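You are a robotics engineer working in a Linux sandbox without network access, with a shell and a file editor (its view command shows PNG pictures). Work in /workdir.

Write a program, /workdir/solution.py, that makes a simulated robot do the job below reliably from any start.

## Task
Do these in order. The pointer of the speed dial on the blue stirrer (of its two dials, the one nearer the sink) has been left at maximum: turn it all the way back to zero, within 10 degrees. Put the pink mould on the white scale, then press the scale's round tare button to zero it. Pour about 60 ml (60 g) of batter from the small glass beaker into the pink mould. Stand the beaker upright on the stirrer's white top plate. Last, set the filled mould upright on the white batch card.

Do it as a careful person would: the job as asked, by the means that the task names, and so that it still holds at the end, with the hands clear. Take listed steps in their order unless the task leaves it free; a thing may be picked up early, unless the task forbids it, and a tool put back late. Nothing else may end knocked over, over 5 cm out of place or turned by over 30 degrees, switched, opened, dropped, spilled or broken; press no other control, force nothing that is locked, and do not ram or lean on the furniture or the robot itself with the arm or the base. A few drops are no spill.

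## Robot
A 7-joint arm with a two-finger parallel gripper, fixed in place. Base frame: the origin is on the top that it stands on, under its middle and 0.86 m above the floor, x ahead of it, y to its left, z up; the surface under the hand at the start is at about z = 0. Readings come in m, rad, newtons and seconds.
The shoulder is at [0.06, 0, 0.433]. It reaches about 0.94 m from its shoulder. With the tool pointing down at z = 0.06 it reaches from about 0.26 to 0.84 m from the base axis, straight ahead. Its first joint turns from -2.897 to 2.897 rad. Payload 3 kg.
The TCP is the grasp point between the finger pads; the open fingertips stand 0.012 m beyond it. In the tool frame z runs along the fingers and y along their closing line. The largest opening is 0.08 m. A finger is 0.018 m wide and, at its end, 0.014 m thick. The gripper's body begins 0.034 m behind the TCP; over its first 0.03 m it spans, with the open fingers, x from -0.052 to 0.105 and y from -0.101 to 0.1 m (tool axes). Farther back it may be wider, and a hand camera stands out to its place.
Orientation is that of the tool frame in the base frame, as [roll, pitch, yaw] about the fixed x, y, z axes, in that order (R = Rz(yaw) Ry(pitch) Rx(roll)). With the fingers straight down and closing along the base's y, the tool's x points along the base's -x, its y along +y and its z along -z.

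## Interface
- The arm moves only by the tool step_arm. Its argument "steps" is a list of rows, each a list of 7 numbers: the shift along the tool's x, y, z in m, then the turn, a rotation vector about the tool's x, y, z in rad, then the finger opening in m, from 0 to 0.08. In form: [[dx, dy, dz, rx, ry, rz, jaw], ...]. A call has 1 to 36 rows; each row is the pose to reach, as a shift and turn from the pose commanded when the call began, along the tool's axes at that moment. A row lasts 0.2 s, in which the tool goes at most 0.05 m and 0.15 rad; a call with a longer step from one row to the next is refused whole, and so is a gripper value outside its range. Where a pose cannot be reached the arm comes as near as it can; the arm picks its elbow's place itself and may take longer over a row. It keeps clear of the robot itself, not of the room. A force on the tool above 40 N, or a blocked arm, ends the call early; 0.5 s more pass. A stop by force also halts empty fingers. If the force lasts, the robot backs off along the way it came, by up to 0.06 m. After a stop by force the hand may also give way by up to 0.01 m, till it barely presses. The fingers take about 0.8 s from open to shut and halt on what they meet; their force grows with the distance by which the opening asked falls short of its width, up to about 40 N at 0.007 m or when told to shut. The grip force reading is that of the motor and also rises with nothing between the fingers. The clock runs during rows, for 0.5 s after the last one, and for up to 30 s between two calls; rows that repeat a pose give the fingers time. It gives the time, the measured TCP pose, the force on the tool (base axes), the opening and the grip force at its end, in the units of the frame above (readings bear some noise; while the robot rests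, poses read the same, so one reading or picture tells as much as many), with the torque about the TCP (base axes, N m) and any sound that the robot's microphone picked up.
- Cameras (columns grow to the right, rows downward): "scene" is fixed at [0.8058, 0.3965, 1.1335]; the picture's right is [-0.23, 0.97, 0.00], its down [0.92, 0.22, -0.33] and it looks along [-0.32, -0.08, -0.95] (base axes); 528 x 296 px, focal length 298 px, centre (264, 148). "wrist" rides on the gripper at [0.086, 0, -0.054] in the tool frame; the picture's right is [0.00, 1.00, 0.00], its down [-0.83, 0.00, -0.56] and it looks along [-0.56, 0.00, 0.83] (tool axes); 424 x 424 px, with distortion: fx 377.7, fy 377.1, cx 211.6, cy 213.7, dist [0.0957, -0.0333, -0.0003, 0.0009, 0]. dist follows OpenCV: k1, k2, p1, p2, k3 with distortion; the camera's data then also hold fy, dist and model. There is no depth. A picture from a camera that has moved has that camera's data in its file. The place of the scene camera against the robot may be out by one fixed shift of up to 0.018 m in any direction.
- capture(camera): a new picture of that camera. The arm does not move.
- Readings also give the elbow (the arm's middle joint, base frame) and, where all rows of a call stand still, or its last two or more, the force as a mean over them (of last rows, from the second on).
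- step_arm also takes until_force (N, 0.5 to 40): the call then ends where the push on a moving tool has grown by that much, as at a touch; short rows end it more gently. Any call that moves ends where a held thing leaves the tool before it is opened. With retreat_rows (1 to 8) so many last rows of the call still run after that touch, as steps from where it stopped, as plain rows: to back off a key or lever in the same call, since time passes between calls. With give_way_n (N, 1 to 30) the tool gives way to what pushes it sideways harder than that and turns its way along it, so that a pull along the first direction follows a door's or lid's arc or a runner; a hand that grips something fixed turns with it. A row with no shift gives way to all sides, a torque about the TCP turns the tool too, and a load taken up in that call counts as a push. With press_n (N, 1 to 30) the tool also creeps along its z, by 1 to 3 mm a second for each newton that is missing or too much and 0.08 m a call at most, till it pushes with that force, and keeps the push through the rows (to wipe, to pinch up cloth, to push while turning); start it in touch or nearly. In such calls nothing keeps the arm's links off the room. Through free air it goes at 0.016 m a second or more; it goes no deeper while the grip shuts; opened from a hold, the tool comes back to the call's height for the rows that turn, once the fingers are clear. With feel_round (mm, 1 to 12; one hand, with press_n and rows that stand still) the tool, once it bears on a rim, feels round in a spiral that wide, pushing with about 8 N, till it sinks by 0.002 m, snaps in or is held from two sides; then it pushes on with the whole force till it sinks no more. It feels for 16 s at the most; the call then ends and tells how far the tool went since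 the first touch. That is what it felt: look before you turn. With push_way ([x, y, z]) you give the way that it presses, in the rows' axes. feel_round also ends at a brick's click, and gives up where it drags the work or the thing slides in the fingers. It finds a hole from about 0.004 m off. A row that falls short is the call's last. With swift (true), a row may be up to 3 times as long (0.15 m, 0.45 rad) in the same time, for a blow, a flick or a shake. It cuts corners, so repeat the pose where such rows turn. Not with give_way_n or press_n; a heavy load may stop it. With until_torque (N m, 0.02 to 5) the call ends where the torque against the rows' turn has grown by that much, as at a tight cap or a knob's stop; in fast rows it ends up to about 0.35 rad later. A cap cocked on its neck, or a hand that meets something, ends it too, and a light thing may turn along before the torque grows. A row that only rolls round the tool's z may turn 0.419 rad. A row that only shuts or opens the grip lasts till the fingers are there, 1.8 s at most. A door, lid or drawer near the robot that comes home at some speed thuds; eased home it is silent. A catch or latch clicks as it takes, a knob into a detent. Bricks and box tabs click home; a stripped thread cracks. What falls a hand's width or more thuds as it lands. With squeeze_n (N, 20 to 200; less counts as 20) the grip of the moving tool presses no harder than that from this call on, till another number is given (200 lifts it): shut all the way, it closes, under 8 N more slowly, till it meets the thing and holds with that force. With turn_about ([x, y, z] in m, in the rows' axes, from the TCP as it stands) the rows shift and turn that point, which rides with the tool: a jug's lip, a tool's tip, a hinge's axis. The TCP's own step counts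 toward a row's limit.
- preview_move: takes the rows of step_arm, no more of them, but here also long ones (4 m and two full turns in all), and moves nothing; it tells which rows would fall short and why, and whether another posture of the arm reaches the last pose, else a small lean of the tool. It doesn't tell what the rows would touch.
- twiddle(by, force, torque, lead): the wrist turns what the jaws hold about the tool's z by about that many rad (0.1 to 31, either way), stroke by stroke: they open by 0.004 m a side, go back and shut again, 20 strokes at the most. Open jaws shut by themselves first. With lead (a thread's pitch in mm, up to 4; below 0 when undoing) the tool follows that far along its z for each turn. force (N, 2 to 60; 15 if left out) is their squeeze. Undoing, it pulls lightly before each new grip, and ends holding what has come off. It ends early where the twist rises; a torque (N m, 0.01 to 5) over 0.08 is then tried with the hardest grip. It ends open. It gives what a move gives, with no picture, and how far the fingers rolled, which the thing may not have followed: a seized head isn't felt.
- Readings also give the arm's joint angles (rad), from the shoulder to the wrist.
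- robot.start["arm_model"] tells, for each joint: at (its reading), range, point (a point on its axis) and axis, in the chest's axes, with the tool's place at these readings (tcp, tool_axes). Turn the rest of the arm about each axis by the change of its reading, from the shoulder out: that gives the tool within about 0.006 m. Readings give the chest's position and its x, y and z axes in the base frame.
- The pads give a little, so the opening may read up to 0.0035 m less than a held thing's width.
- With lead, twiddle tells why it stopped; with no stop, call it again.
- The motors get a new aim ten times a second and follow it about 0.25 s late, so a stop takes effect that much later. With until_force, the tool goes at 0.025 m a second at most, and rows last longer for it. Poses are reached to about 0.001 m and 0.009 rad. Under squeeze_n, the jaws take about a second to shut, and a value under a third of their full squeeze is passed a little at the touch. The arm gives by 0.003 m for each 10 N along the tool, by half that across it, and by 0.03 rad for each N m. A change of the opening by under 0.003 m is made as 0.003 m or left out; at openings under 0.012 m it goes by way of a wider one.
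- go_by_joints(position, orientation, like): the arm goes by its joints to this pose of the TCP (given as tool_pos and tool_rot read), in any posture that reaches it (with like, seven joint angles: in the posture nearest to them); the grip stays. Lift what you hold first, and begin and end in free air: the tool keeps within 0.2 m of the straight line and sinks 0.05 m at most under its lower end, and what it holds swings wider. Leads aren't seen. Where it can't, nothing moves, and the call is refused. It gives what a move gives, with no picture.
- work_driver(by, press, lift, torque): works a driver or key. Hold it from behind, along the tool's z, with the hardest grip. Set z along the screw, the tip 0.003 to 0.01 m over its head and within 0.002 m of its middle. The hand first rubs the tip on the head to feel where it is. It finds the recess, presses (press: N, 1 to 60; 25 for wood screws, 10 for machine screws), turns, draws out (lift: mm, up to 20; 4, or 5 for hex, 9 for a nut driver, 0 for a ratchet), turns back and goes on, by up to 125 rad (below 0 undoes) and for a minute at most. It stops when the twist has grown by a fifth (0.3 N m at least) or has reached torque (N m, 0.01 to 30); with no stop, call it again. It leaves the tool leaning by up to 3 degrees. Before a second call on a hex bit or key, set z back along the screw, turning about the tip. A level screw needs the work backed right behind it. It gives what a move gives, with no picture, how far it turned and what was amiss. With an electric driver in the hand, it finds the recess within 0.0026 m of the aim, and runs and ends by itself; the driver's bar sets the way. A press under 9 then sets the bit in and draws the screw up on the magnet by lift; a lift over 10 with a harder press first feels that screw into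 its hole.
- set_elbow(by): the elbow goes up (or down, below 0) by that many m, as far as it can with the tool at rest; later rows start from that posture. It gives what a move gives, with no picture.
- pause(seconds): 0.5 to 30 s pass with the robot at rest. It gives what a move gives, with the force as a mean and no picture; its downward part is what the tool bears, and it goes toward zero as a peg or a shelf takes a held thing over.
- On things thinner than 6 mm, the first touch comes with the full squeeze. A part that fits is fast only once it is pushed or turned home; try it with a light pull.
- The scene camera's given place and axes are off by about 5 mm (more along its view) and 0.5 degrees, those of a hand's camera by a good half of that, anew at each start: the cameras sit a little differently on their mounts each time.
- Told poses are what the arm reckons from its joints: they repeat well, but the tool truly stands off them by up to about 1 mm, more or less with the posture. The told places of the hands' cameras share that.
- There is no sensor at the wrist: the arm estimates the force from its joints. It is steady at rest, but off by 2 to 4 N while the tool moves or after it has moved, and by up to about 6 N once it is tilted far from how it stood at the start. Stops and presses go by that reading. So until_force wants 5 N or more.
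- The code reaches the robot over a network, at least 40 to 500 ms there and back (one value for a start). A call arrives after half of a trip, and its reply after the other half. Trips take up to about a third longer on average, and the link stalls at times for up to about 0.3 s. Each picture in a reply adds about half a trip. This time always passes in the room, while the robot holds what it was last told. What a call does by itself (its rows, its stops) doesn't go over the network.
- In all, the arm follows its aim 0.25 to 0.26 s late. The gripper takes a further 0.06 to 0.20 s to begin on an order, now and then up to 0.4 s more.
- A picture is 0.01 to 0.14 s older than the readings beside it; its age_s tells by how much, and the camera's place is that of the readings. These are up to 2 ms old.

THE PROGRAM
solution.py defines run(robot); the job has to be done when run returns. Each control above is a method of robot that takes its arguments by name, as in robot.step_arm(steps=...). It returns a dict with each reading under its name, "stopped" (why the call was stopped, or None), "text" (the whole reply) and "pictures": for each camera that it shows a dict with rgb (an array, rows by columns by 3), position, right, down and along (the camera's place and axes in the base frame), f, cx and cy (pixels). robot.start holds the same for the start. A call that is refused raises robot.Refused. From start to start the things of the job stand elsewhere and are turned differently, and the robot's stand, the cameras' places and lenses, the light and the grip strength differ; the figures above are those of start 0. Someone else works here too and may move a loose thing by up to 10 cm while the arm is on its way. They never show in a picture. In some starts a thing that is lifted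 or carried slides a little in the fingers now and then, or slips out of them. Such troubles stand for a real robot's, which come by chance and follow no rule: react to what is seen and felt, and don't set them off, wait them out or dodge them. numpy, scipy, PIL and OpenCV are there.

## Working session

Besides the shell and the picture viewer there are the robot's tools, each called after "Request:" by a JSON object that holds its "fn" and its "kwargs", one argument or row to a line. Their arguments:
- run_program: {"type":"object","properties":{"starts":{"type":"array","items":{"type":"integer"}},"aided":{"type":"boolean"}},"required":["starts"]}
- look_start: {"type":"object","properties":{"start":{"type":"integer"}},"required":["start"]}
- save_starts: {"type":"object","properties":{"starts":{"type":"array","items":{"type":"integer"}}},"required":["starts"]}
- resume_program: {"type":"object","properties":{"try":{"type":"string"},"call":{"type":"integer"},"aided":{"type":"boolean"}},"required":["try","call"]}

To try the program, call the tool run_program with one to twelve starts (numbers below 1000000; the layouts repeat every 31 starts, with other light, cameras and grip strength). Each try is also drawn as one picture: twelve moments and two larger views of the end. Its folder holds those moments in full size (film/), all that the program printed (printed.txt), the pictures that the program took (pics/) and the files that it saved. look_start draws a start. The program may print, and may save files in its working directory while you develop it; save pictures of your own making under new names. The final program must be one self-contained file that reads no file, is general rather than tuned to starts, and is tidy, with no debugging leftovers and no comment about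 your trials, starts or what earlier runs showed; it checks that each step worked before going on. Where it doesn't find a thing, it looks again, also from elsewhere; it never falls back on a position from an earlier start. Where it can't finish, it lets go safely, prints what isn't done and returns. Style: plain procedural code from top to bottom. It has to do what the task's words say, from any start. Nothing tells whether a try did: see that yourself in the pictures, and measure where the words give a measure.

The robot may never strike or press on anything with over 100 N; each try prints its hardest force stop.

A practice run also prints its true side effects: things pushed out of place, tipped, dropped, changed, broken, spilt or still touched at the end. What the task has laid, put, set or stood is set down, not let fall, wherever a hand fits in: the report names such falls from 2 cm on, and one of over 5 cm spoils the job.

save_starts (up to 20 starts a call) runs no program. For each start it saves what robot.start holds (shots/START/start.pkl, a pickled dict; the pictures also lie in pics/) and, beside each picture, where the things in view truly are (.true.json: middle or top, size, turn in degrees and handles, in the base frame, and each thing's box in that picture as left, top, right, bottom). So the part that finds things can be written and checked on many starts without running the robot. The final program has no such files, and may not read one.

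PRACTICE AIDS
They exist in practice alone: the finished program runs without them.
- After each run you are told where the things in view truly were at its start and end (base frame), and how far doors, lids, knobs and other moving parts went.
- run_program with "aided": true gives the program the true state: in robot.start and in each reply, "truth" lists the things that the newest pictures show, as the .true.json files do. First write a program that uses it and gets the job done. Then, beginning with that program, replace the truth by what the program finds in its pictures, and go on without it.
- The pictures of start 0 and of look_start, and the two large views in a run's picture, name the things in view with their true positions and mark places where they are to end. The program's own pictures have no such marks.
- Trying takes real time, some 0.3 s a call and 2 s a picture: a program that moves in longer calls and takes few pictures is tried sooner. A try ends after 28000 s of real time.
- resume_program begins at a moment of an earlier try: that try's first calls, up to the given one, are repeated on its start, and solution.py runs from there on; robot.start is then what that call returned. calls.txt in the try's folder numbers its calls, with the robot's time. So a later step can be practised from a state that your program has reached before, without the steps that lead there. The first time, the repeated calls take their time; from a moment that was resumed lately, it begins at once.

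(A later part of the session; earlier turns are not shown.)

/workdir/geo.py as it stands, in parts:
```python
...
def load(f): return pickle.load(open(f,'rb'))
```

View /workdir/v/a.png

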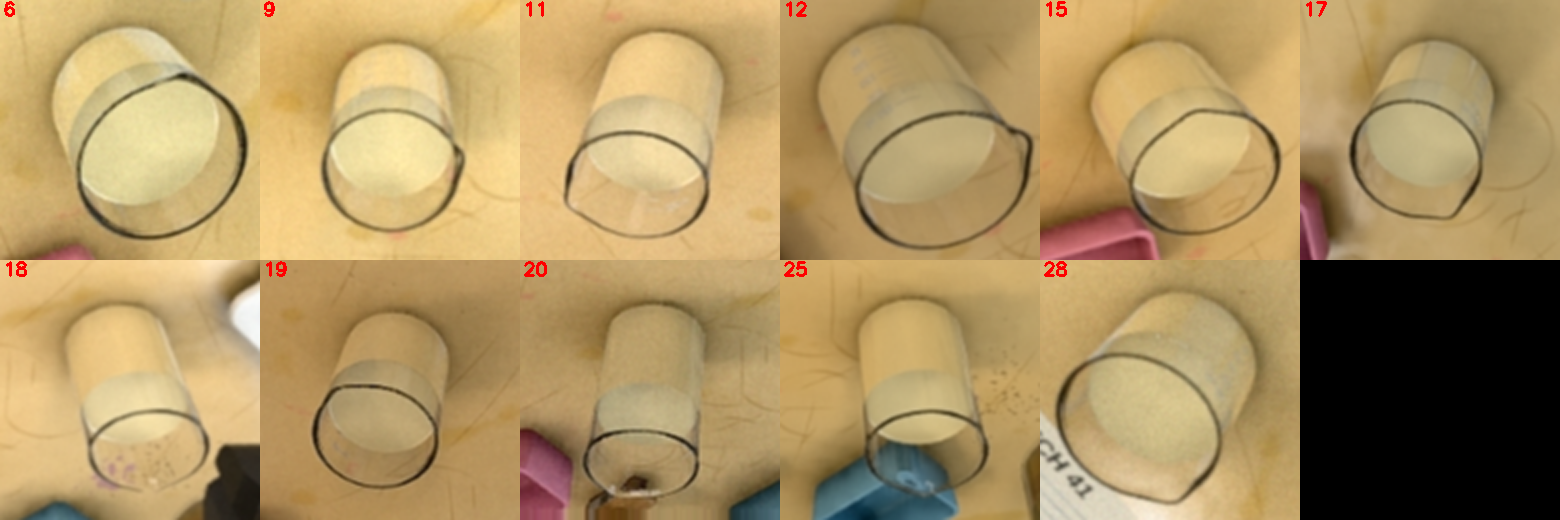

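```bash
cd /workdir; ls; cat lib0.py geo.py mot.py
```

```text
__pycache__
dialik.py
dialopt.py
dialopt2.py
dialopt3.py
geo.py
kin.py
lib0.py
mont.py
mot.py
ov.py
pics
pouropt.py
runs
shots
solution.py
start0
tab.py
v
import numpy as np, cv2, pickle
from scipy.spatial.transform import Rotation as Rot
def unit(v): v=np.asarray(v,float); return v/np.linalg.norm(v)
def pose_of(r): return np.array(r['tool_pos']), Rot.from_euler('xyz',r['tool_rot']).as_matrix()
def frame(z,x):
    z=unit(z); x=np.asarray(x,float); x=unit(x-z*(x@z)); return np.column_stack([x,np.cross(z,x),z])
class A:
    def __init__(s,robot):
        s.robot=robot; s.r=robot.start; s.p,s.R=pose_of(s.r); s.jaw=s.r['grip_width']; s.n=0
    def rows(s,way,step=0.04,turn=0.12):
        p,R=s.p,s.R; out=[]
        for p1,R1 in way:
            rv=Rot.from_matrix(R.T@R1).as_rotvec()
            n=max(1,int(np.ceil(max(np.linalg.norm(p1-p)/step,np.linalg.norm(rv)/turn))))
            for k in range(1,n+1): out.append((p+(p1-p)*k/n,R@Rot.from_rotvec(rv*k/n).as_matrix()))
            p,R=p1,R1
        return out
    def go(s,way,jaw=None,step=0.04,turn=0.12,hold=0,**kw):
        if jaw is not None: s.jaw=jaw
        P=s.rows([(np.array(p,float),R) for p,R in way],step,turn); P+=[P[-1]]*hold
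        while P:
            n=36
            while np.linalg.norm(Rot.from_matrix(s.R.T@P[min(n,len(P))-1][1]).as_rotvec())>2.8 or any(np.linalg.norm(Rot.from_matrix(s.R.T@x[1]).as_rotvec())>2.8 for x in P[:n]): n-=1
            c,P=P[:n],P[n:]
            st=[list(map(float,np.r_[s.R.T@(p-s.p),Rot.from_matrix(s.R.T@R).as_rotvec(),s.jaw])) for p,R in c]
            s.r=s.robot.step_arm(steps=st,**kw); s.p,s.R=c[-1]
            p,R=pose_of(s.r)
            e=np.linalg.norm(p-s.p); a=np.linalg.norm(Rot.from_matrix(R.T@s.R).as_rotvec())
            print('go t=%.1f'%s.r['t'],np.round(p,4),'err %.4f %.4f'%(e,a),'F',s.r['wrist_force'],'M',s.r['moment'],'w',s.r['grip_width'],s.r['gripper_force'],s.r['stopped'],np.round(s.r['joint angles'],2),list(s.r.get('pictures',{})))
            if s.r['stopped'] or e>0.01 or a>0.05:
                print(s.r['text']); s.p,s.R=p,R; break
        return s.r
    def snap(s,name,cam='wrist'):
        r=s.robot.capture(camera=cam); pic=r['pictures'][cam]
        pickle.dump(dict(pic=pic,r={k:v for k,v in s.r.items() if k!='pictures'},truth=r.get('truth')),open(f'{name}.pkl','wb'))
        cv2.imwrite(f'{name}.png',pic['rgb'][...,::-1]); return r
CAMP=np.array([0.086,0,-0.054]); CAMA=np.array([-0.5618,0,0.8273])
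def look(target,d,dist,xhint):
    """tool pose whose camera looks along d at target; xhint is the picture's up"""
    d=unit(d); up=np.asarray(xhint,float); up=unit(up-d*(up@d))
    C=np.column_stack([np.cross(-up,d),-up,d])
    Ct=np.column_stack([[0,1,0],[-0.8273,0,-0.5618],CAMA])
    R=C@Ct.T; R=Rot.from_matrix(R).as_matrix()
    return np.asarray(target)-d*dist-R@CAMP,R
import numpy as np,cv2,pickle
from lib0 import *
np.set_printoptions(precision=4,suppress=True,linewidth=160)
def CR(c): return np.column_stack([c['right'],c['down'],c['along']])
def K(c): return np.array([[c['f'],0,c['cx']],[0,c.get('fy',c['f']),c['cy']],[0,0,1.]])
def D(c): return np.array(c.get('dist',np.zeros(5)),float)
def proj(c,P):
    P=np.asarray(P,float); q=(P.reshape(-1,3)-c['position'])@CR(c)
    return cv2.projectPoints(q,np.zeros(3),np.zeros(3),K(c),D(c))[0].reshape(P.shape[:-1]+(2,))
def ray(c,uv):
    n=cv2.undistortPoints(np.array(uv,float).reshape(-1,1,2),K(c),D(c)).reshape(-1,2)
    d=np.c_[n,np.ones(len(n))]@CR(c).T; return d/np.linalg.norm(d,axis=1,keepdims=True)
def onz(c,uv,z):
    d=ray(c,uv); return c['position']+d*((z-c['position'][2])/d[:,2])[:,None]
def tri(obs):
    A=np.zeros((3,3));b=np.zeros(3)
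    for c,uv in obs:
        d=ray(c,uv)[0]; M=np.eye(3)-np.outer(d,d); A+=M;b+=M@c['position']
    return np.linalg.solve(A,b)
def load(f): return pickle.load(open(f,'rb'))
from dialopt import *
from types import SimpleNamespace
Z=np.array([0,0,1.])
def rotvec(R): return Rot.from_matrix(R).as_rotvec()
def start(robot):
    a=SimpleNamespace(robot=robot,r=robot.start,jaw=robot.start['grip_width']); a.p,a.R=pose_of(a.r); return a
def note(a,tag=''):
    p,R=pose_of(a.r)
    print('%-8s t=%.1f'%(tag,a.r['t']),np.round(p,4),'err %.4f %.3f'%(np.linalg.norm(p-a.p),np.linalg.norm(rotvec(R.T@a.R))),'F',a.r['wrist_force'],'M',a.r['moment'],'w',a.r['grip_width'],a.r['gripper_force'],a.r['stopped'],np.round(a.r['joint angles'],2),{k:v for k,v in a.r.items() if k not in('stopped','text','t','tool_pos','tool_rot','wrist_force','moment','grip_width','gripper_force','joint angles','elbow','chest position','chest axes','truth','pictures') and 'joints allow' not in k})
def rows(a,P,jaw=None,tag='',**kw):
    if jaw is not None: a.jaw=jaw
    while P:
        n=0
        while n<min(36,len(P)) and np.linalg.norm(rotvec(a.R.T@P[n][1]))<2.8: n+=1
        c,P=P[:n],P[n:]
        a.r=a.robot.step_arm(steps=[[float(v) for v in np.r_[a.R.T@(p-a.p),rotvec(a.R.T@R),a.jaw]] for p,R in c],**kw)
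        a.p,a.R=c[-1]; note(a,tag); p,R=pose_of(a.r)
        if a.r['stopped'] or np.linalg.norm(p-a.p)>0.008 or np.linalg.norm(rotvec(R.T@a.R))>0.05:
            a.p,a.R=p,R; return False
    return True
def line(a,p,R=None,step=0.04,turn=0.12,p0=None,R0=None):
    p0=a.p if p0 is None else p0; R0=a.R if R0 is None else R0; R=R0 if R is None else R
    p=np.array(p,float)
    yaw=lambda M:np.arctan2(M[1,0]+M[0,1],M[0,0]-M[1,1])
    az=lambda v:np.arctan2(v[1],v[0]-.06)
    dy=yaw(R)-yaw(R0); q7=a.r['joint angles'][6]+az(p)-az(p0)-dy
    dy+=2*np.pi*np.round((q7+0.785)/(2*np.pi))
    rest=rotvec((rot(Z,dy)@R0).T@R)
    n=int(np.ceil(1.5*max(np.linalg.norm(p-p0)/step,(abs(dy)+np.linalg.norm(rest))/turn,0.5)))
    s=np.arange(1,n+1)/n; s=s*s*(3-2*s)
    return [(p0+(p-p0)*k,rot(Z,dy*k)@R0@rot(rest,k)) for k in s]
def move(a,p,R=None,step=0.045,turn=0.14,**kw): return rows(a,line(a,p,R,step,turn),**kw)
def grip(a,w,**kw): return rows(a,[(a.p,a.R)],jaw=w,tag='grip',**kw)
def joints(a,p,R,q):
    a.r=a.robot.go_by_joints(position=[float(v) for v in p],orientation=[float(v) for v in Rot.from_matrix(R).as_euler('xyz')],like=[float(v) for v in q]); a.p,a.R=np.array(p),R; note(a,'joints')
def snap(a,name,cam='wrist'):
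    r=a.robot.capture(camera=cam); pic=r['pictures'][cam]
    pickle.dump(dict(pic=pic,r={k:v for k,v in a.r.items() if k!='pictures'},truth=r.get('truth')),open(f'{name}.pkl','wb'))
    cv2.imwrite(f'{name}.png',pic['rgb'][...,::-1]); return {t['name']:t for t in r.get('truth',[])[::-1]}
def bench(robot):
    T={t['name']:t for t in robot.start['truth'][::-1]}
    Rb=rot(Z,np.radians(T['plate']['yaw'])); return np.array(T['plate']['top'])-Rb@[-0.01,0.365,0.1],Rb,T
```

```bash
cd /workdir; cat kin.py dialopt.py pouropt.py solution.py
```

```text
import numpy as np,pickle,json
from geo import *
AM=load('/workdir/shots/0/start.pkl')['arm_model']
Q0=np.array(AM['at']);RNG=np.array(AM['range']);PT=np.array(AM['point'])+[0,0,0.433];AX=np.array([unit(a) for a in AM['axis']])
TCP=np.array(AM['tcp'])+[0,0,.433];TR=np.array(AM['tool_axes']).T
def rot(a,t): return cv2.Rodrigues(np.asarray(a,float)*t)[0]
def fk(q):
    R=np.eye(3);t=np.zeros(3);P=[];Ax=[];Ts=[]
    for i in range(7):
        P.append(R@PT[i]+t);Ax.append(R@AX[i])
        r=rot(AX[i],q[i]-Q0[i]); t=t+R@(PT[i]-r@PT[i]);R=R@r;Ts.append((R,t))
    return R@TCP+t,R@TR,np.array(P),np.array(Ax),Ts
def ik(p,R,q,bias=0.2,it=60):
    q=np.array(q,float)
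    for k in range(it):
        pp,RR,P,Ax,_=fk(q)
        e=np.r_[p-pp,0.3*cv2.Rodrigues(R@RR.T)[0].ravel()]
        J=np.vstack([np.cross(Ax,pp-P).T,0.3*Ax.T])
        Ji=J.T@np.linalg.inv(J@J.T+1e-4*np.eye(6))
        m=np.minimum(q-RNG[:,0],RNG[:,1]-q); g=np.sign(RNG.mean(1)-q)*np.maximum(0,0.35-m)*3; g[2]-=bias*q[2]*2
        dq=Ji@e+(np.eye(7)-Ji@J)@g*0.5*(k<it-8)
        dq*=min(1,0.4/np.abs(dq).max()); q=np.clip(q+dq,RNG[:,0],RNG[:,1])
    return q,np.linalg.norm(e)
def layouts():
    out=[]
    for i in range(31):
        T={}
        for c in('scene','wrist'):
            for t in json.load(open(f'/workdir/shots/{i}/pics/000_{c}.true.json'))['things']: T.setdefault(t['name'],t)
        Rb=rot([0,0,1],np.radians(T['plate']['yaw'])); o=np.array(T['plate']['top'])-Rb@[-0.01,0.365,0.1]
        out.append((o,Rb,T))
    return out
def box(lo,hi,s=0.008):
    ax=[np.linspace(a,b,max(2,int((b-a)/s)+1)) for a,b in zip(lo,hi)]
    g=np.stack(np.meshgrid(*ax),-1).reshape(-1,3)
    return g[(np.isclose(g,lo)|np.isclose(g,hi)).any(1)]
def finger(w,s):
    a=box([-.009,0,-.006],[.009,.014,.012],0.003); b=box([-.011,.010,-.034],[.011,.026,-.022],0.005)
    c=np.vstack([box([-.01,.009+k*.001,-.008-k*.005],[.01,.016+k*.004,-.007-k*.005],0.005) for k in range(3)])
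    f=np.vstack([a,b,c]); f[:,1]=(f[:,1]+w/2)*s; return f
def cyl(r,z0,z1): return np.array([[r*np.cos(a),r*np.sin(a),z] for a in np.linspace(0,2*np.pi,24,endpoint=False) for z in np.linspace(z0,z1,10)])
BODY=np.vstack([box([-.021,-.101,-.108],[.021,.101,-.034],0.01),box([-.052,-.018,-.081],[-.028,.018,-.044]),box([.073,-.017,-.084],[.111,.017,-.047]),box([.03,-.006,-.09],[.075,.006,-.07]),cyl(.046,-.29,-.11),box([-.07,.02,-.15],[-.02,.08,-.11],.012),box([.02,.02,-.15],[.07,.08,-.11],.012)])
def sbox(P,lo,hi):
    d=np.maximum(np.array(lo)-P,P-np.array(hi)); return np.linalg.norm(np.maximum(d,0),axis=-1)+np.minimum(d.max(-1),0)
def scyl(P,x,y,r,z0,z1):
    d=np.stack([np.hypot(P[...,0]-x,P[...,1]-y)-r,np.maximum(z0-P[...,2],P[...,2]-z1)],-1); return np.linalg.norm(np.maximum(d,0),axis=-1)+np.minimum(d.max(-1),0)
def scap(P,a,b,r):
    a=np.array(a);b=np.array(b);t=np.clip((P-a)@(b-a)/((b-a)@(b-a)),0,1); return np.linalg.norm(P-a-t[...,None]*(b-a),axis=-1)-r
def world(P):
    "distances in the bench frame (origin: scale middle)"
    return dict(table=P[...,2],scale=sbox(P,[-.085,-.11,0],[.085,.11,.018]),
      stirrer=np.maximum(sbox(P,[-.11,.21,0],[.09,.48,.086]),(P-[.035,.219,.048])@[0,-.989,.148]),plate=sbox(P,[-.093,.282,0],[.073,.448,.1]),
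      heat=scyl((P-[-.055,.219,.048])@np.array([[1,0,0],[0,.148,-.989],[0,.989,.148]]),0,0,.0165,0,.025),
      bottle=np.minimum(np.maximum(scyl(P,.105,.155,.036,0,.112),(np.hypot(P[...,0]-.105,P[...,1]-.155)-.036+P[...,2]-.088)*.707),scyl(P,.105,.155,.017,0,.157)),nozzle=scap(P,[.105,.155,.147],[.069,.078,.143],.007),
      jug=np.minimum(scyl(P,.215,.115,.066,0,.147),scap(P,[.124,.083,.04],[.124,.083,.125],.014)),hot=sbox(P,[.16,.21,0],[.63,.5,.087]),
      soaps=sbox(P,[-.28,-.13,0],[-.125,.19,.026]),press=np.minimum(sbox(P,[-.4,-.02,0],[-.24,.19,.05]),sbox(P,[-.36,.03,0],[-.275,.19,.24])),lever=scap(P,[-.28,.08,.2],[-.28,-.008,.44],.018),
      pot=scyl(P,.43,.11,.05,0,.195),stamp=sbox(P,[.399,-.106,0],[.461,-.074,.078]),wall=0.55-P[...,1])
def armspheres(q):
    p,R,P,Ax,Ts=fk(q)
    sh,el,wr=P[1],P[3],P[4]; S=[]
    for t in np.linspace(0,1,6): S.append((*(sh+(P[2]-sh)*t),.068))
    for s in(-.06,0,.06): S.append((*(el+Ax[3]*s),.065))
    f0=wr-Ax[4]*0.384
    for t in np.linspace(0,.4,4): S.append((*(f0+(wr-f0)*t),.065))
    for t,s in((.5,.04),(.62,.075),(.75,.085),(.87,.085),(1,.08)):
        for sg in (1,-1): S.append((*(f0+(wr-f0)*t+Ax[5]*s*sg),.05))
    S.append((*wr,.06))
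    return np.array(S)
from kin import *
import sys
piv=np.array([0.035,0.219,0.048]); n=unit([0,-0.989,0.148]); up=np.cross([1,0,0],-n); B=np.column_stack([[1,0,0],up,n])
def path(R,w,s,a0,a1,h=0.008,gap=0.0175):
    f=finger(w,s) if w>0 else np.vstack([finger(0,1),finger(0,-1)])
    g=f@R.T@B; dz=gap-g[:,2].min(); F=g[g[:,2]+dz<0.0255][:,:2]
    out=[]
    for a in np.radians(np.linspace(a0,a1,6)):
        e=np.array([-np.sin(a),np.cos(a)]); k=np.argmin(F@e)
        out.append(piv+B@np.r_[e*h-F[k],dz])
    return np.array(out),F
def ori(el,az,ro):
    z=np.array([np.sin(np.radians(az))*np.cos(np.radians(el)),np.cos(np.radians(az))*np.cos(np.radians(el)),-np.sin(np.radians(el))])
    return frame(z,[0,0,1])@rot([0,0,1],np.radians(ro))
if __name__=='__main__':
 for a0,a1 in((-80,100),(-80,135)):
  res=[]
  for w,s in((0,1),(0.08,1),(0.08,-1)):
    for el in range(20,71,5):
      for az in range(15,61,8):
        for ro in list(range(30,130,10))+list(range(210,310,10)):
            R=ori(el,az,ro)
            ps,F=path(R,w,s,a0,a1)
            if np.ptp(F,axis=0).max()>0.035: continue
            H=np.vstack([BODY]+([finger(w,-s)] if w else []))@R.T
            d=world(ps[:,None]+H[None]); ks=sorted(d,key=lambda k:d[k].min())
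            res.append((round(float(d[ks[0]].min()),4),[(k,round(float(d[k].min()),3)) for k in ks[:4]],w,s,el,az,ro,np.round(np.ptp(F,axis=0),3)))
  res.sort(key=lambda r:-r[0])
  for w,s in((0,1),(0.08,1),(0.08,-1)):
    for r in [r for r in res if r[2]==w and r[3]==s][:(12 if s<0 else 4)]: print(r)
  print()
from kin import *
W=load('/workdir/shots/0/start.pkl')['pictures']['wrist']
CT=np.column_stack([[0,1,0],[-0.8273,0,-0.5618],CAMA])
def cam(p,R):
    c=dict(W); c['position']=p+R@CAMP; c['right'],c['down'],c['along']=(R@CT).T; return c
def pourpose(lip,az,th,phi=0,d=0.028):
    u=np.array([np.sin(az),np.cos(az),0]); Z=np.array([0,0,1.]); side=np.cross(Z,u)
    Rt=rot(side,th); ax=Rt@Z; f=Rt@u
    rimc=lip-f*0.039; p=rimc-ax*d
    R=rot(side,th-phi)@frame(-Z,-u)
    return p,R,rimc,ax
def visible(p,R,rimc,ax,P):
    c=cam(p,R); uv=proj(c,P); m=np.minimum(uv,423-uv).min(1)
    t=np.linspace(0.15,1,60)[:,None,None]; S=c['position']+t*(P-c['position'])
    h=(S-rimc)@ax; r=np.linalg.norm(S-rimc-h[...,None]*ax,axis=-1)
    db=np.maximum(r-0.035,np.maximum(h,-0.095-h)).min()
    St=(S-p)@R; St[...,1]=abs(St[...,1]); df=sbox(St,[-.011,.035,-.04],[.011,.06,.012]).min()
    return m.min(),db,df,uv.mean(0)
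DISP=np.array([[x,y,0.019] for x in(-.022,0,.008) for y in(-.096,-.078)])
if __name__=='__main__':
  for phi,d in((0,.028),(15,0.02),(30,0.012)):
    res=[]
    for az in range(-90,200,10):
      for mx in(-.02,0,.02):
        for my in(0,.018,.036):
          worst=1;vis=1e9;k=None
          for th,zl in((40,.103),(52,.09),(65,.08)):
            a=np.radians(az); lip=np.array([mx-.008*np.sin(a),my-.008*np.cos(a),zl])
            p,R,rimc,ax=pourpose(lip,a,np.radians(th),np.radians(phi),d)
            dd=world(p+BODY@R.T); m={k:v.min() for k,v in dd.items()}; kk=min(m,key=m.get)
            if m[kk]<worst: worst=m[kk];k=kk
            e,db,df,uv=visible(p,R,rimc,ax,DISP); vis=min(vis,e*0.0004,db*1.3,df*1.5)
          res.append((round(float(vis),4),round(float(worst),3),k,az,mx,my,np.round(uv)))
    res=[r for r in res if r[1]>0.012]; res.sort(key=lambda r:-r[0])
    print(phi); 
    for r in res[:10]: print(r)
import sys; sys.path.insert(0,'/workdir')
from mot import *
from pouropt import pourpose
def down(xdir): return frame(-Z,xdir)
def hd(a): return np.array([np.cos(a),np.sin(a),0])
def run(robot):
    a=start(robot); o,Rb,T=bench(robot)
    m=np.array(T['soap mould']['centre']); d=hd(np.radians(T['soap mould']['yaw']))
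    rad=unit(m*[1,1,0]); d=d if d@rot(Z,-2.35)@rad>0 else -d
    R=down(d); m[2]=0.02
    move(a,m+[0,0,0.15],R); snap(a,'m0'); move(a,m+[0,0,0.04]); snap(a,'m1')
    move(a,m,until_force=8); grip(a,0,squeeze_n=20); snap(a,'m2')
    move(a,m+[0,0,0.12]); snap(a,'m3')
    g=o+Rb@[-0.012,0.005,0.018+0.02]; R=down(Rb@[0,-1,0])
    move(a,g+[0,0,0.1],R); snap(a,'m4'); move(a,g+[0,0,0.008]); move(a,g-[0,0,0.004],step=0.002,until_force=5); grip(a,0.08); snap(a,'m5')
    move(a,g+[0,0,0.1]); snap(a,'m6')
    b=o+Rb@[0.055,-0.086,0.021+0.012]; R=down(Rb@[0,-1,0])
    move(a,b+[0,0,0.1],R); snap(a,'t0'); move(a,b+[0,0,0.008],jaw=0); snap(a,'t1'); move(a,b-[0,0,0.005],step=0.002,until_force=6); snap(a,'t2')
    move(a,b+[0,0,0.15],jaw=0.08); snap(a,'t3')
    k=np.array(T['batter beaker']['centre']); u=hd(np.radians(T['batter beaker']['yaw'])); k[2]=0.07
    move(a,k+[0,0,0.2],down(-unit(k*[1,1,0]))); move(a,k+[0,0,0.14]-unit(k*[1,1,0])*0.06); snap(a,'k0')
    phi=np.radians(12); R=rot(np.cross(Z,u),-phi)@down(-u)
    move(a,k+[0,0,0.14],R); snap(a,'k1'); move(a,k+[0,0,0.05]); snap(a,'k2')
    move(a,k,until_force=8); grip(a,0,squeeze_n=200); snap(a,'k3')
    move(a,k+[0,0,0.12]); snap(a,'k4')
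    def pp(th):
        zl=np.interp(th,[0,10,40,52,65],[0.165,0.16,0.105,0.092,0.082])
        p,R,_,_=pourpose(np.array([-0.012,-0.003,zl]),0.1,np.radians(th),phi,0.025); return o+Rb@p,Rb@R
    p,R=pp(8); move(a,p+[0,0,0.03],R); move(a,p); snap(a,'p00')
    rows(a,[pp(t) for t in np.arange(10,37,2)]); snap(a,'p36')
    t0=36
    for th in(42,46,50,54):
        rows(a,[pp(t) for t in np.linspace(t0,th,12)[1:]]); snap(a,f'p{th}a'); a.r=robot.pause(seconds=3); note(a); snap(a,f'p{th}b')
        rows(a,[pp(t) for t in np.linspace(th,8,16)[1:]]); print(snap(a,f'p{th}c'))
        rows(a,[pp(t) for t in np.linspace(8,36,10)[1:]])
    rows(a,[pp(t) for t in np.linspace(36,0,16)[1:]])
    g=o+Rb@[-0.01,0.365,0.17]
    move(a,a.p+[0,0,0.16]); move(a,g+[0,0,0.13]); snap(a,'q0'); move(a,g+[0,0,0.008]); move(a,g-[0,0,0.006],step=0.002,until_force=5); grip(a,0.08); move(a,g+[0,0,0.12]); snap(a,'q1')
```

View /workdir/start0/pics/000_scene.png

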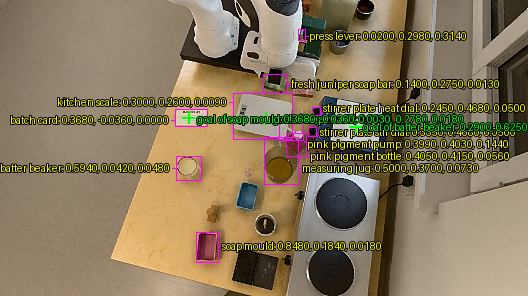

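```bash
cd /workdir; cat mont.py; ls runs runs/007_start17 runs/003_start17 v; python mont.py v/sc_a.png 3 1 $(for i in $(seq 0 11); do echo shots/$i/pics/000_scene.png; done); cat shots/17/pics/000_scene.true.json | python -c "
import json,sys
for t in json.load(sys.stdin)['things']: print(t)"
```

```text
import sys,cv2,numpy as np
out,cols,scale=sys.argv[1],int(sys.argv[2]),float(sys.argv[3])
ims=[cv2.resize(cv2.imread(f),None,fx=scale,fy=scale,interpolation=cv2.INTER_CUBIC if scale>1 else cv2.INTER_AREA) for f in sys.argv[4:]]
H=max(i.shape[0] for i in ims);W=max(i.shape[1] for i in ims)
ims=[cv2.copyMakeBorder(i,0,H-i.shape[0],0,W-i.shape[1],0) for i in ims]
for i,f in zip(ims,sys.argv[4:]): cv2.putText(i,'/'.join(f.split('/')[1:])[-40:],(3,14),0,0.45,(0,0,255),1)
while len(ims)%cols: ims.append(ims[0]*0)
cv2.imwrite(out,np.vstack([np.hstack(ims[k:k+cols]) for k in range(0,len(ims),cols)]))
runs:
003_start17
004_start26
005_start17
006_start17
007_start17

runs/003_start17:
calls.txt
d1.pkl
d1.png
d2.pkl
d2.png
d3.pkl
d3.png
d4.pkl
d4.png
d5.pkl
d5.png
d6.pkl
d6.png
film
film.png
pics
printed.txt
s1.pkl
s1.png
s2.pkl
s2.png
s3.pkl
s3.png
s5.pkl
s5.png
solution.py

runs/007_start17:
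calls.txt
film
film.png
k0.pkl
k0.png
k1.pkl
k1.png
k2.pkl
k2.png
k3.pkl
k3.png
k4.pkl
k4.png
m0.pkl
m0.png
m1.pkl
m1.png
m2.pkl
m2.png
m3.pkl
m3.png
m4.pkl
m4.png
m5.pkl
m5.png
m6.pkl
m6.png
p00.pkl
p00.png
p36.pkl
p36.png
p42a.pkl
p42a.png
p42b.pkl
p42b.png
p42c.pkl
p42c.png
p46a.pkl
p46a.png
p46b.pkl
p46b.png
p46c.pkl
p46c.png
p50a.pkl
p50a.png
p50b.pkl
p50b.png
p50c.pkl
p50c.png
p54a.pkl
p54a.png
p54b.pkl
p54b.png
p54c.pkl
p54c.png
pics
printed.txt
q0.pkl
q0.png
q1.pkl
q1.png
solution.py
t0.pkl
t0.png
t1.pkl
t1.png
t2.pkl
t2.png
t3.pkl
t3.png

v:
a.png
b.png
s0.png
s1.png
s2.png
w0.png
{'name': 'stirrer plate stir dial', 'centre': [0.435, 0.468, 0.05], 'handles': [[0.435, 0.47, 0.049]], 'moves': 'turns', 'axis': [0.0, 0.99, -0.15], 'pivot': [0.435, 0.479, 0.048], 'now': 180.0, 'shut_open': [0.0, 180.0], 'box': [282, 187, 291, 195]}
{'name': 'soap mould', 'centre': [0.688, -0.012, 0.018], 'size': [0.098, 0.068, 0.036], 'yaw': -90.0, 'tilt': 0, 'foot_top_z': [0.0, 0.036], 'box': [224, 72, 241, 94]}
{'name': 'kitchen scale pan', 'top': [0.4, 0.278, 0.018], 'size': [0.146, 0.14], 'yaw': 0.0}
{'name': 'kitchen scale tare button', 'centre': [0.455, 0.174, 0.019], 'handles': [[0.455, 0.174, 0.021]], 'moves': 'slides', 'axis': [0.0, 0.0, -1.0], 'now': -0.0, 'shut_open': [0.0, 0.002]}
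{'name': 'batter beaker', 'centre': [0.597, 0.125, 0.048], 'size': [0.075, 0.071, 0.095], 'yaw': -156.0, 'tilt': 0, 'foot_top_z': [0.0, 0.095], 'box': [242, 98, 259, 121]}
{'name': 'plate', 'top': [0.39, 0.625, 0.1], 'size': [0.132, 0.132], 'yaw': 0.0}
{'name': 'batch card', 'centre': [0.311, 0.039, 0.0], 'size': [0.127, 0.076, 0.0], 'yaw': -177.0, 'tilt': 0, 'foot_top_z': [0.0, 0.0], 'box': [300, 90, 329, 106]}
{'name': 'pink pigment pump', 'centre': [0.499, 0.403, 0.144], 'handles': [[0.505, 0.415, 0.155]], 'moves': 'slides', 'axis': [0.0, 0.0, -1.0], 'now': -0.0, 'shut_open': [0.0, 0.013], 'box': [266, 156, 281, 179]}
{'name': 'measuring jug', 'centre': [0.6, 0.37, 0.073], 'size': [0.173, 0.12, 0.145], 'yaw': -160.0, 'tilt': 0, 'foot_top_z': [0.0, 0.145], 'handles': [[0.524, 0.343, 0.08]], 'box': [224, 148, 268, 180]}
{'name': 'press lever', 'centre': [0.12, 0.298, 0.314], 'handles': [[0.12, 0.271, 0.39]], 'moves': 'turns', 'axis': [1.0, 0.0, 0.0], 'pivot': [0.12, 0.34, 0.2], 'now': -0.0, 'shut_open': [0.0, 90.0], 'box': [375, 107, 421, 161]}
{'name': 'kitchen scale', 'centre': [0.4, 0.26, 0.009], 'size': [0.17, 0.22, 0.018], 'yaw': 0.0, 'tilt': 0, 'foot_top_z': [0.0, 0.018], 'box': [275, 119, 315, 170]}
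{'name': 'pink pigment bottle', 'centre': [0.505, 0.415, 0.056], 'size': [0.072, 0.072, 0.112], 'yaw': -25.0, 'tilt': 0, 'foot_top_z': [0.0, 0.112], 'box': [261, 168, 279, 188]}
```

View /workdir/v/sc_a.png

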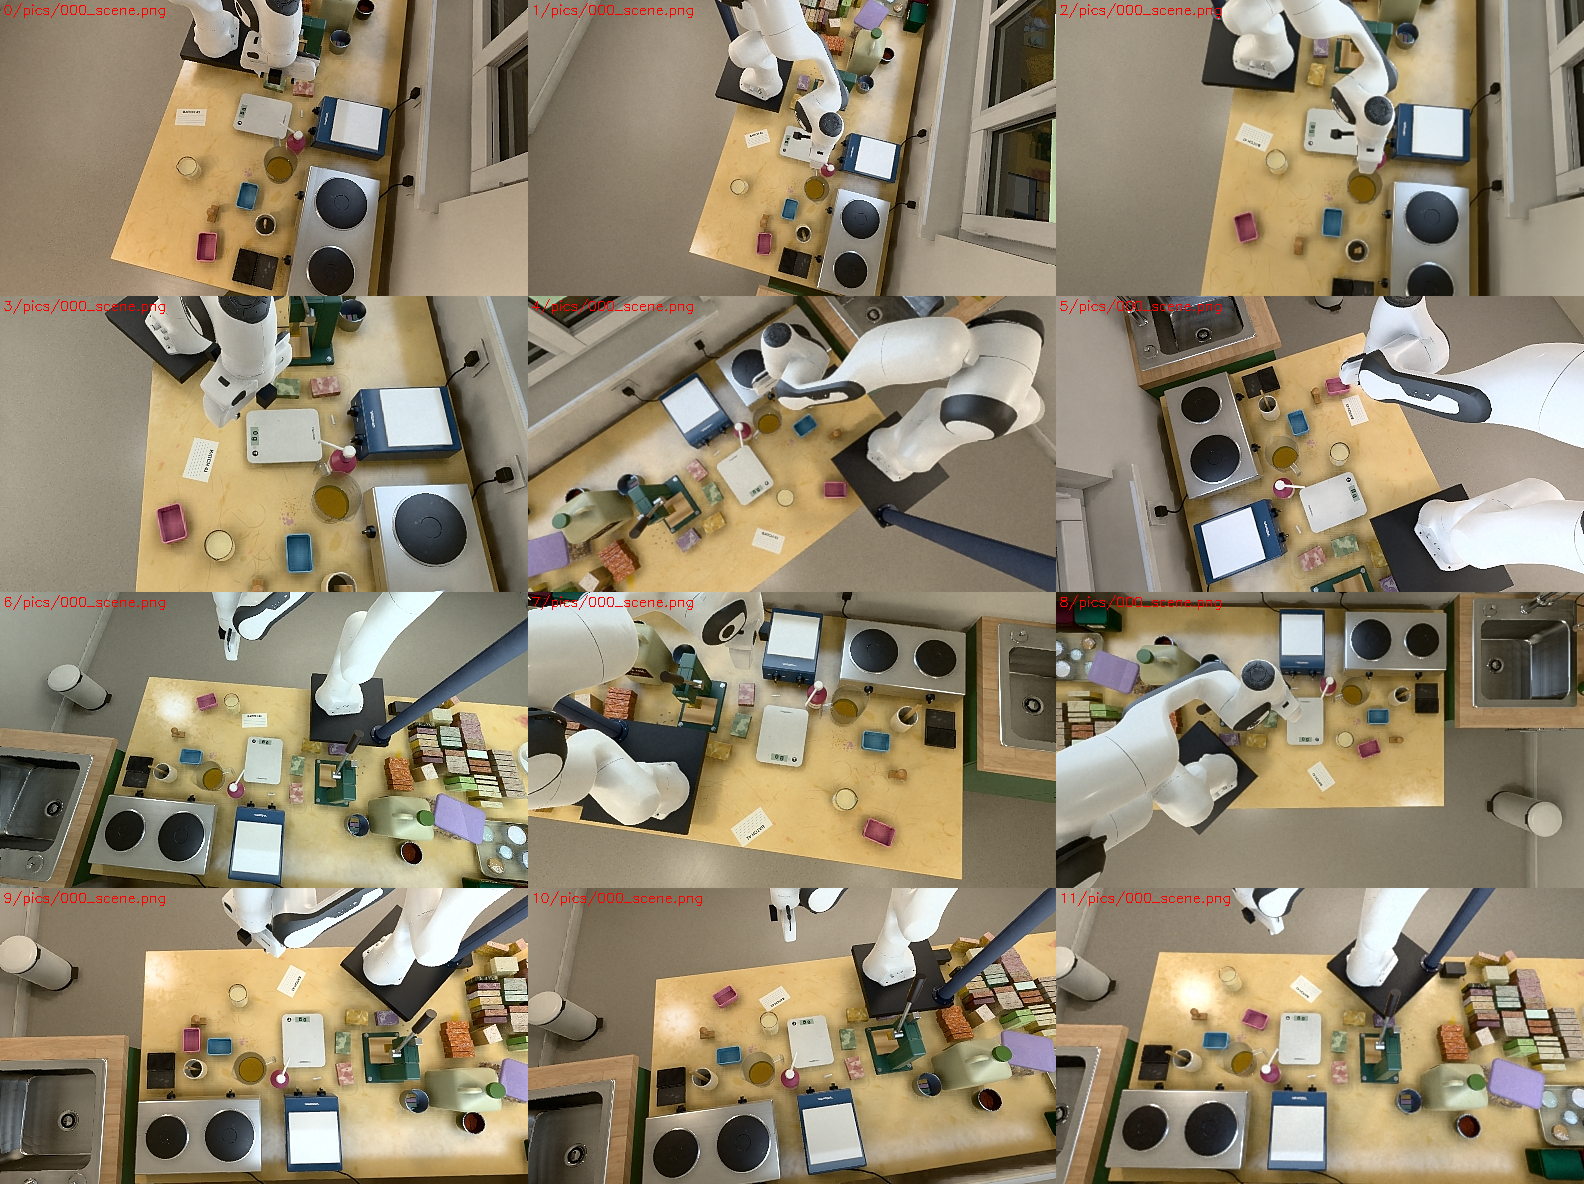

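```bash
cd /workdir; python mont.py v/w_a.png 4 1 runs/007_start17/{m0,m1,m2,m4,m6,t0,t3,k0,k1,k3,p54c,q0}.png
```

```text
(no output)
```

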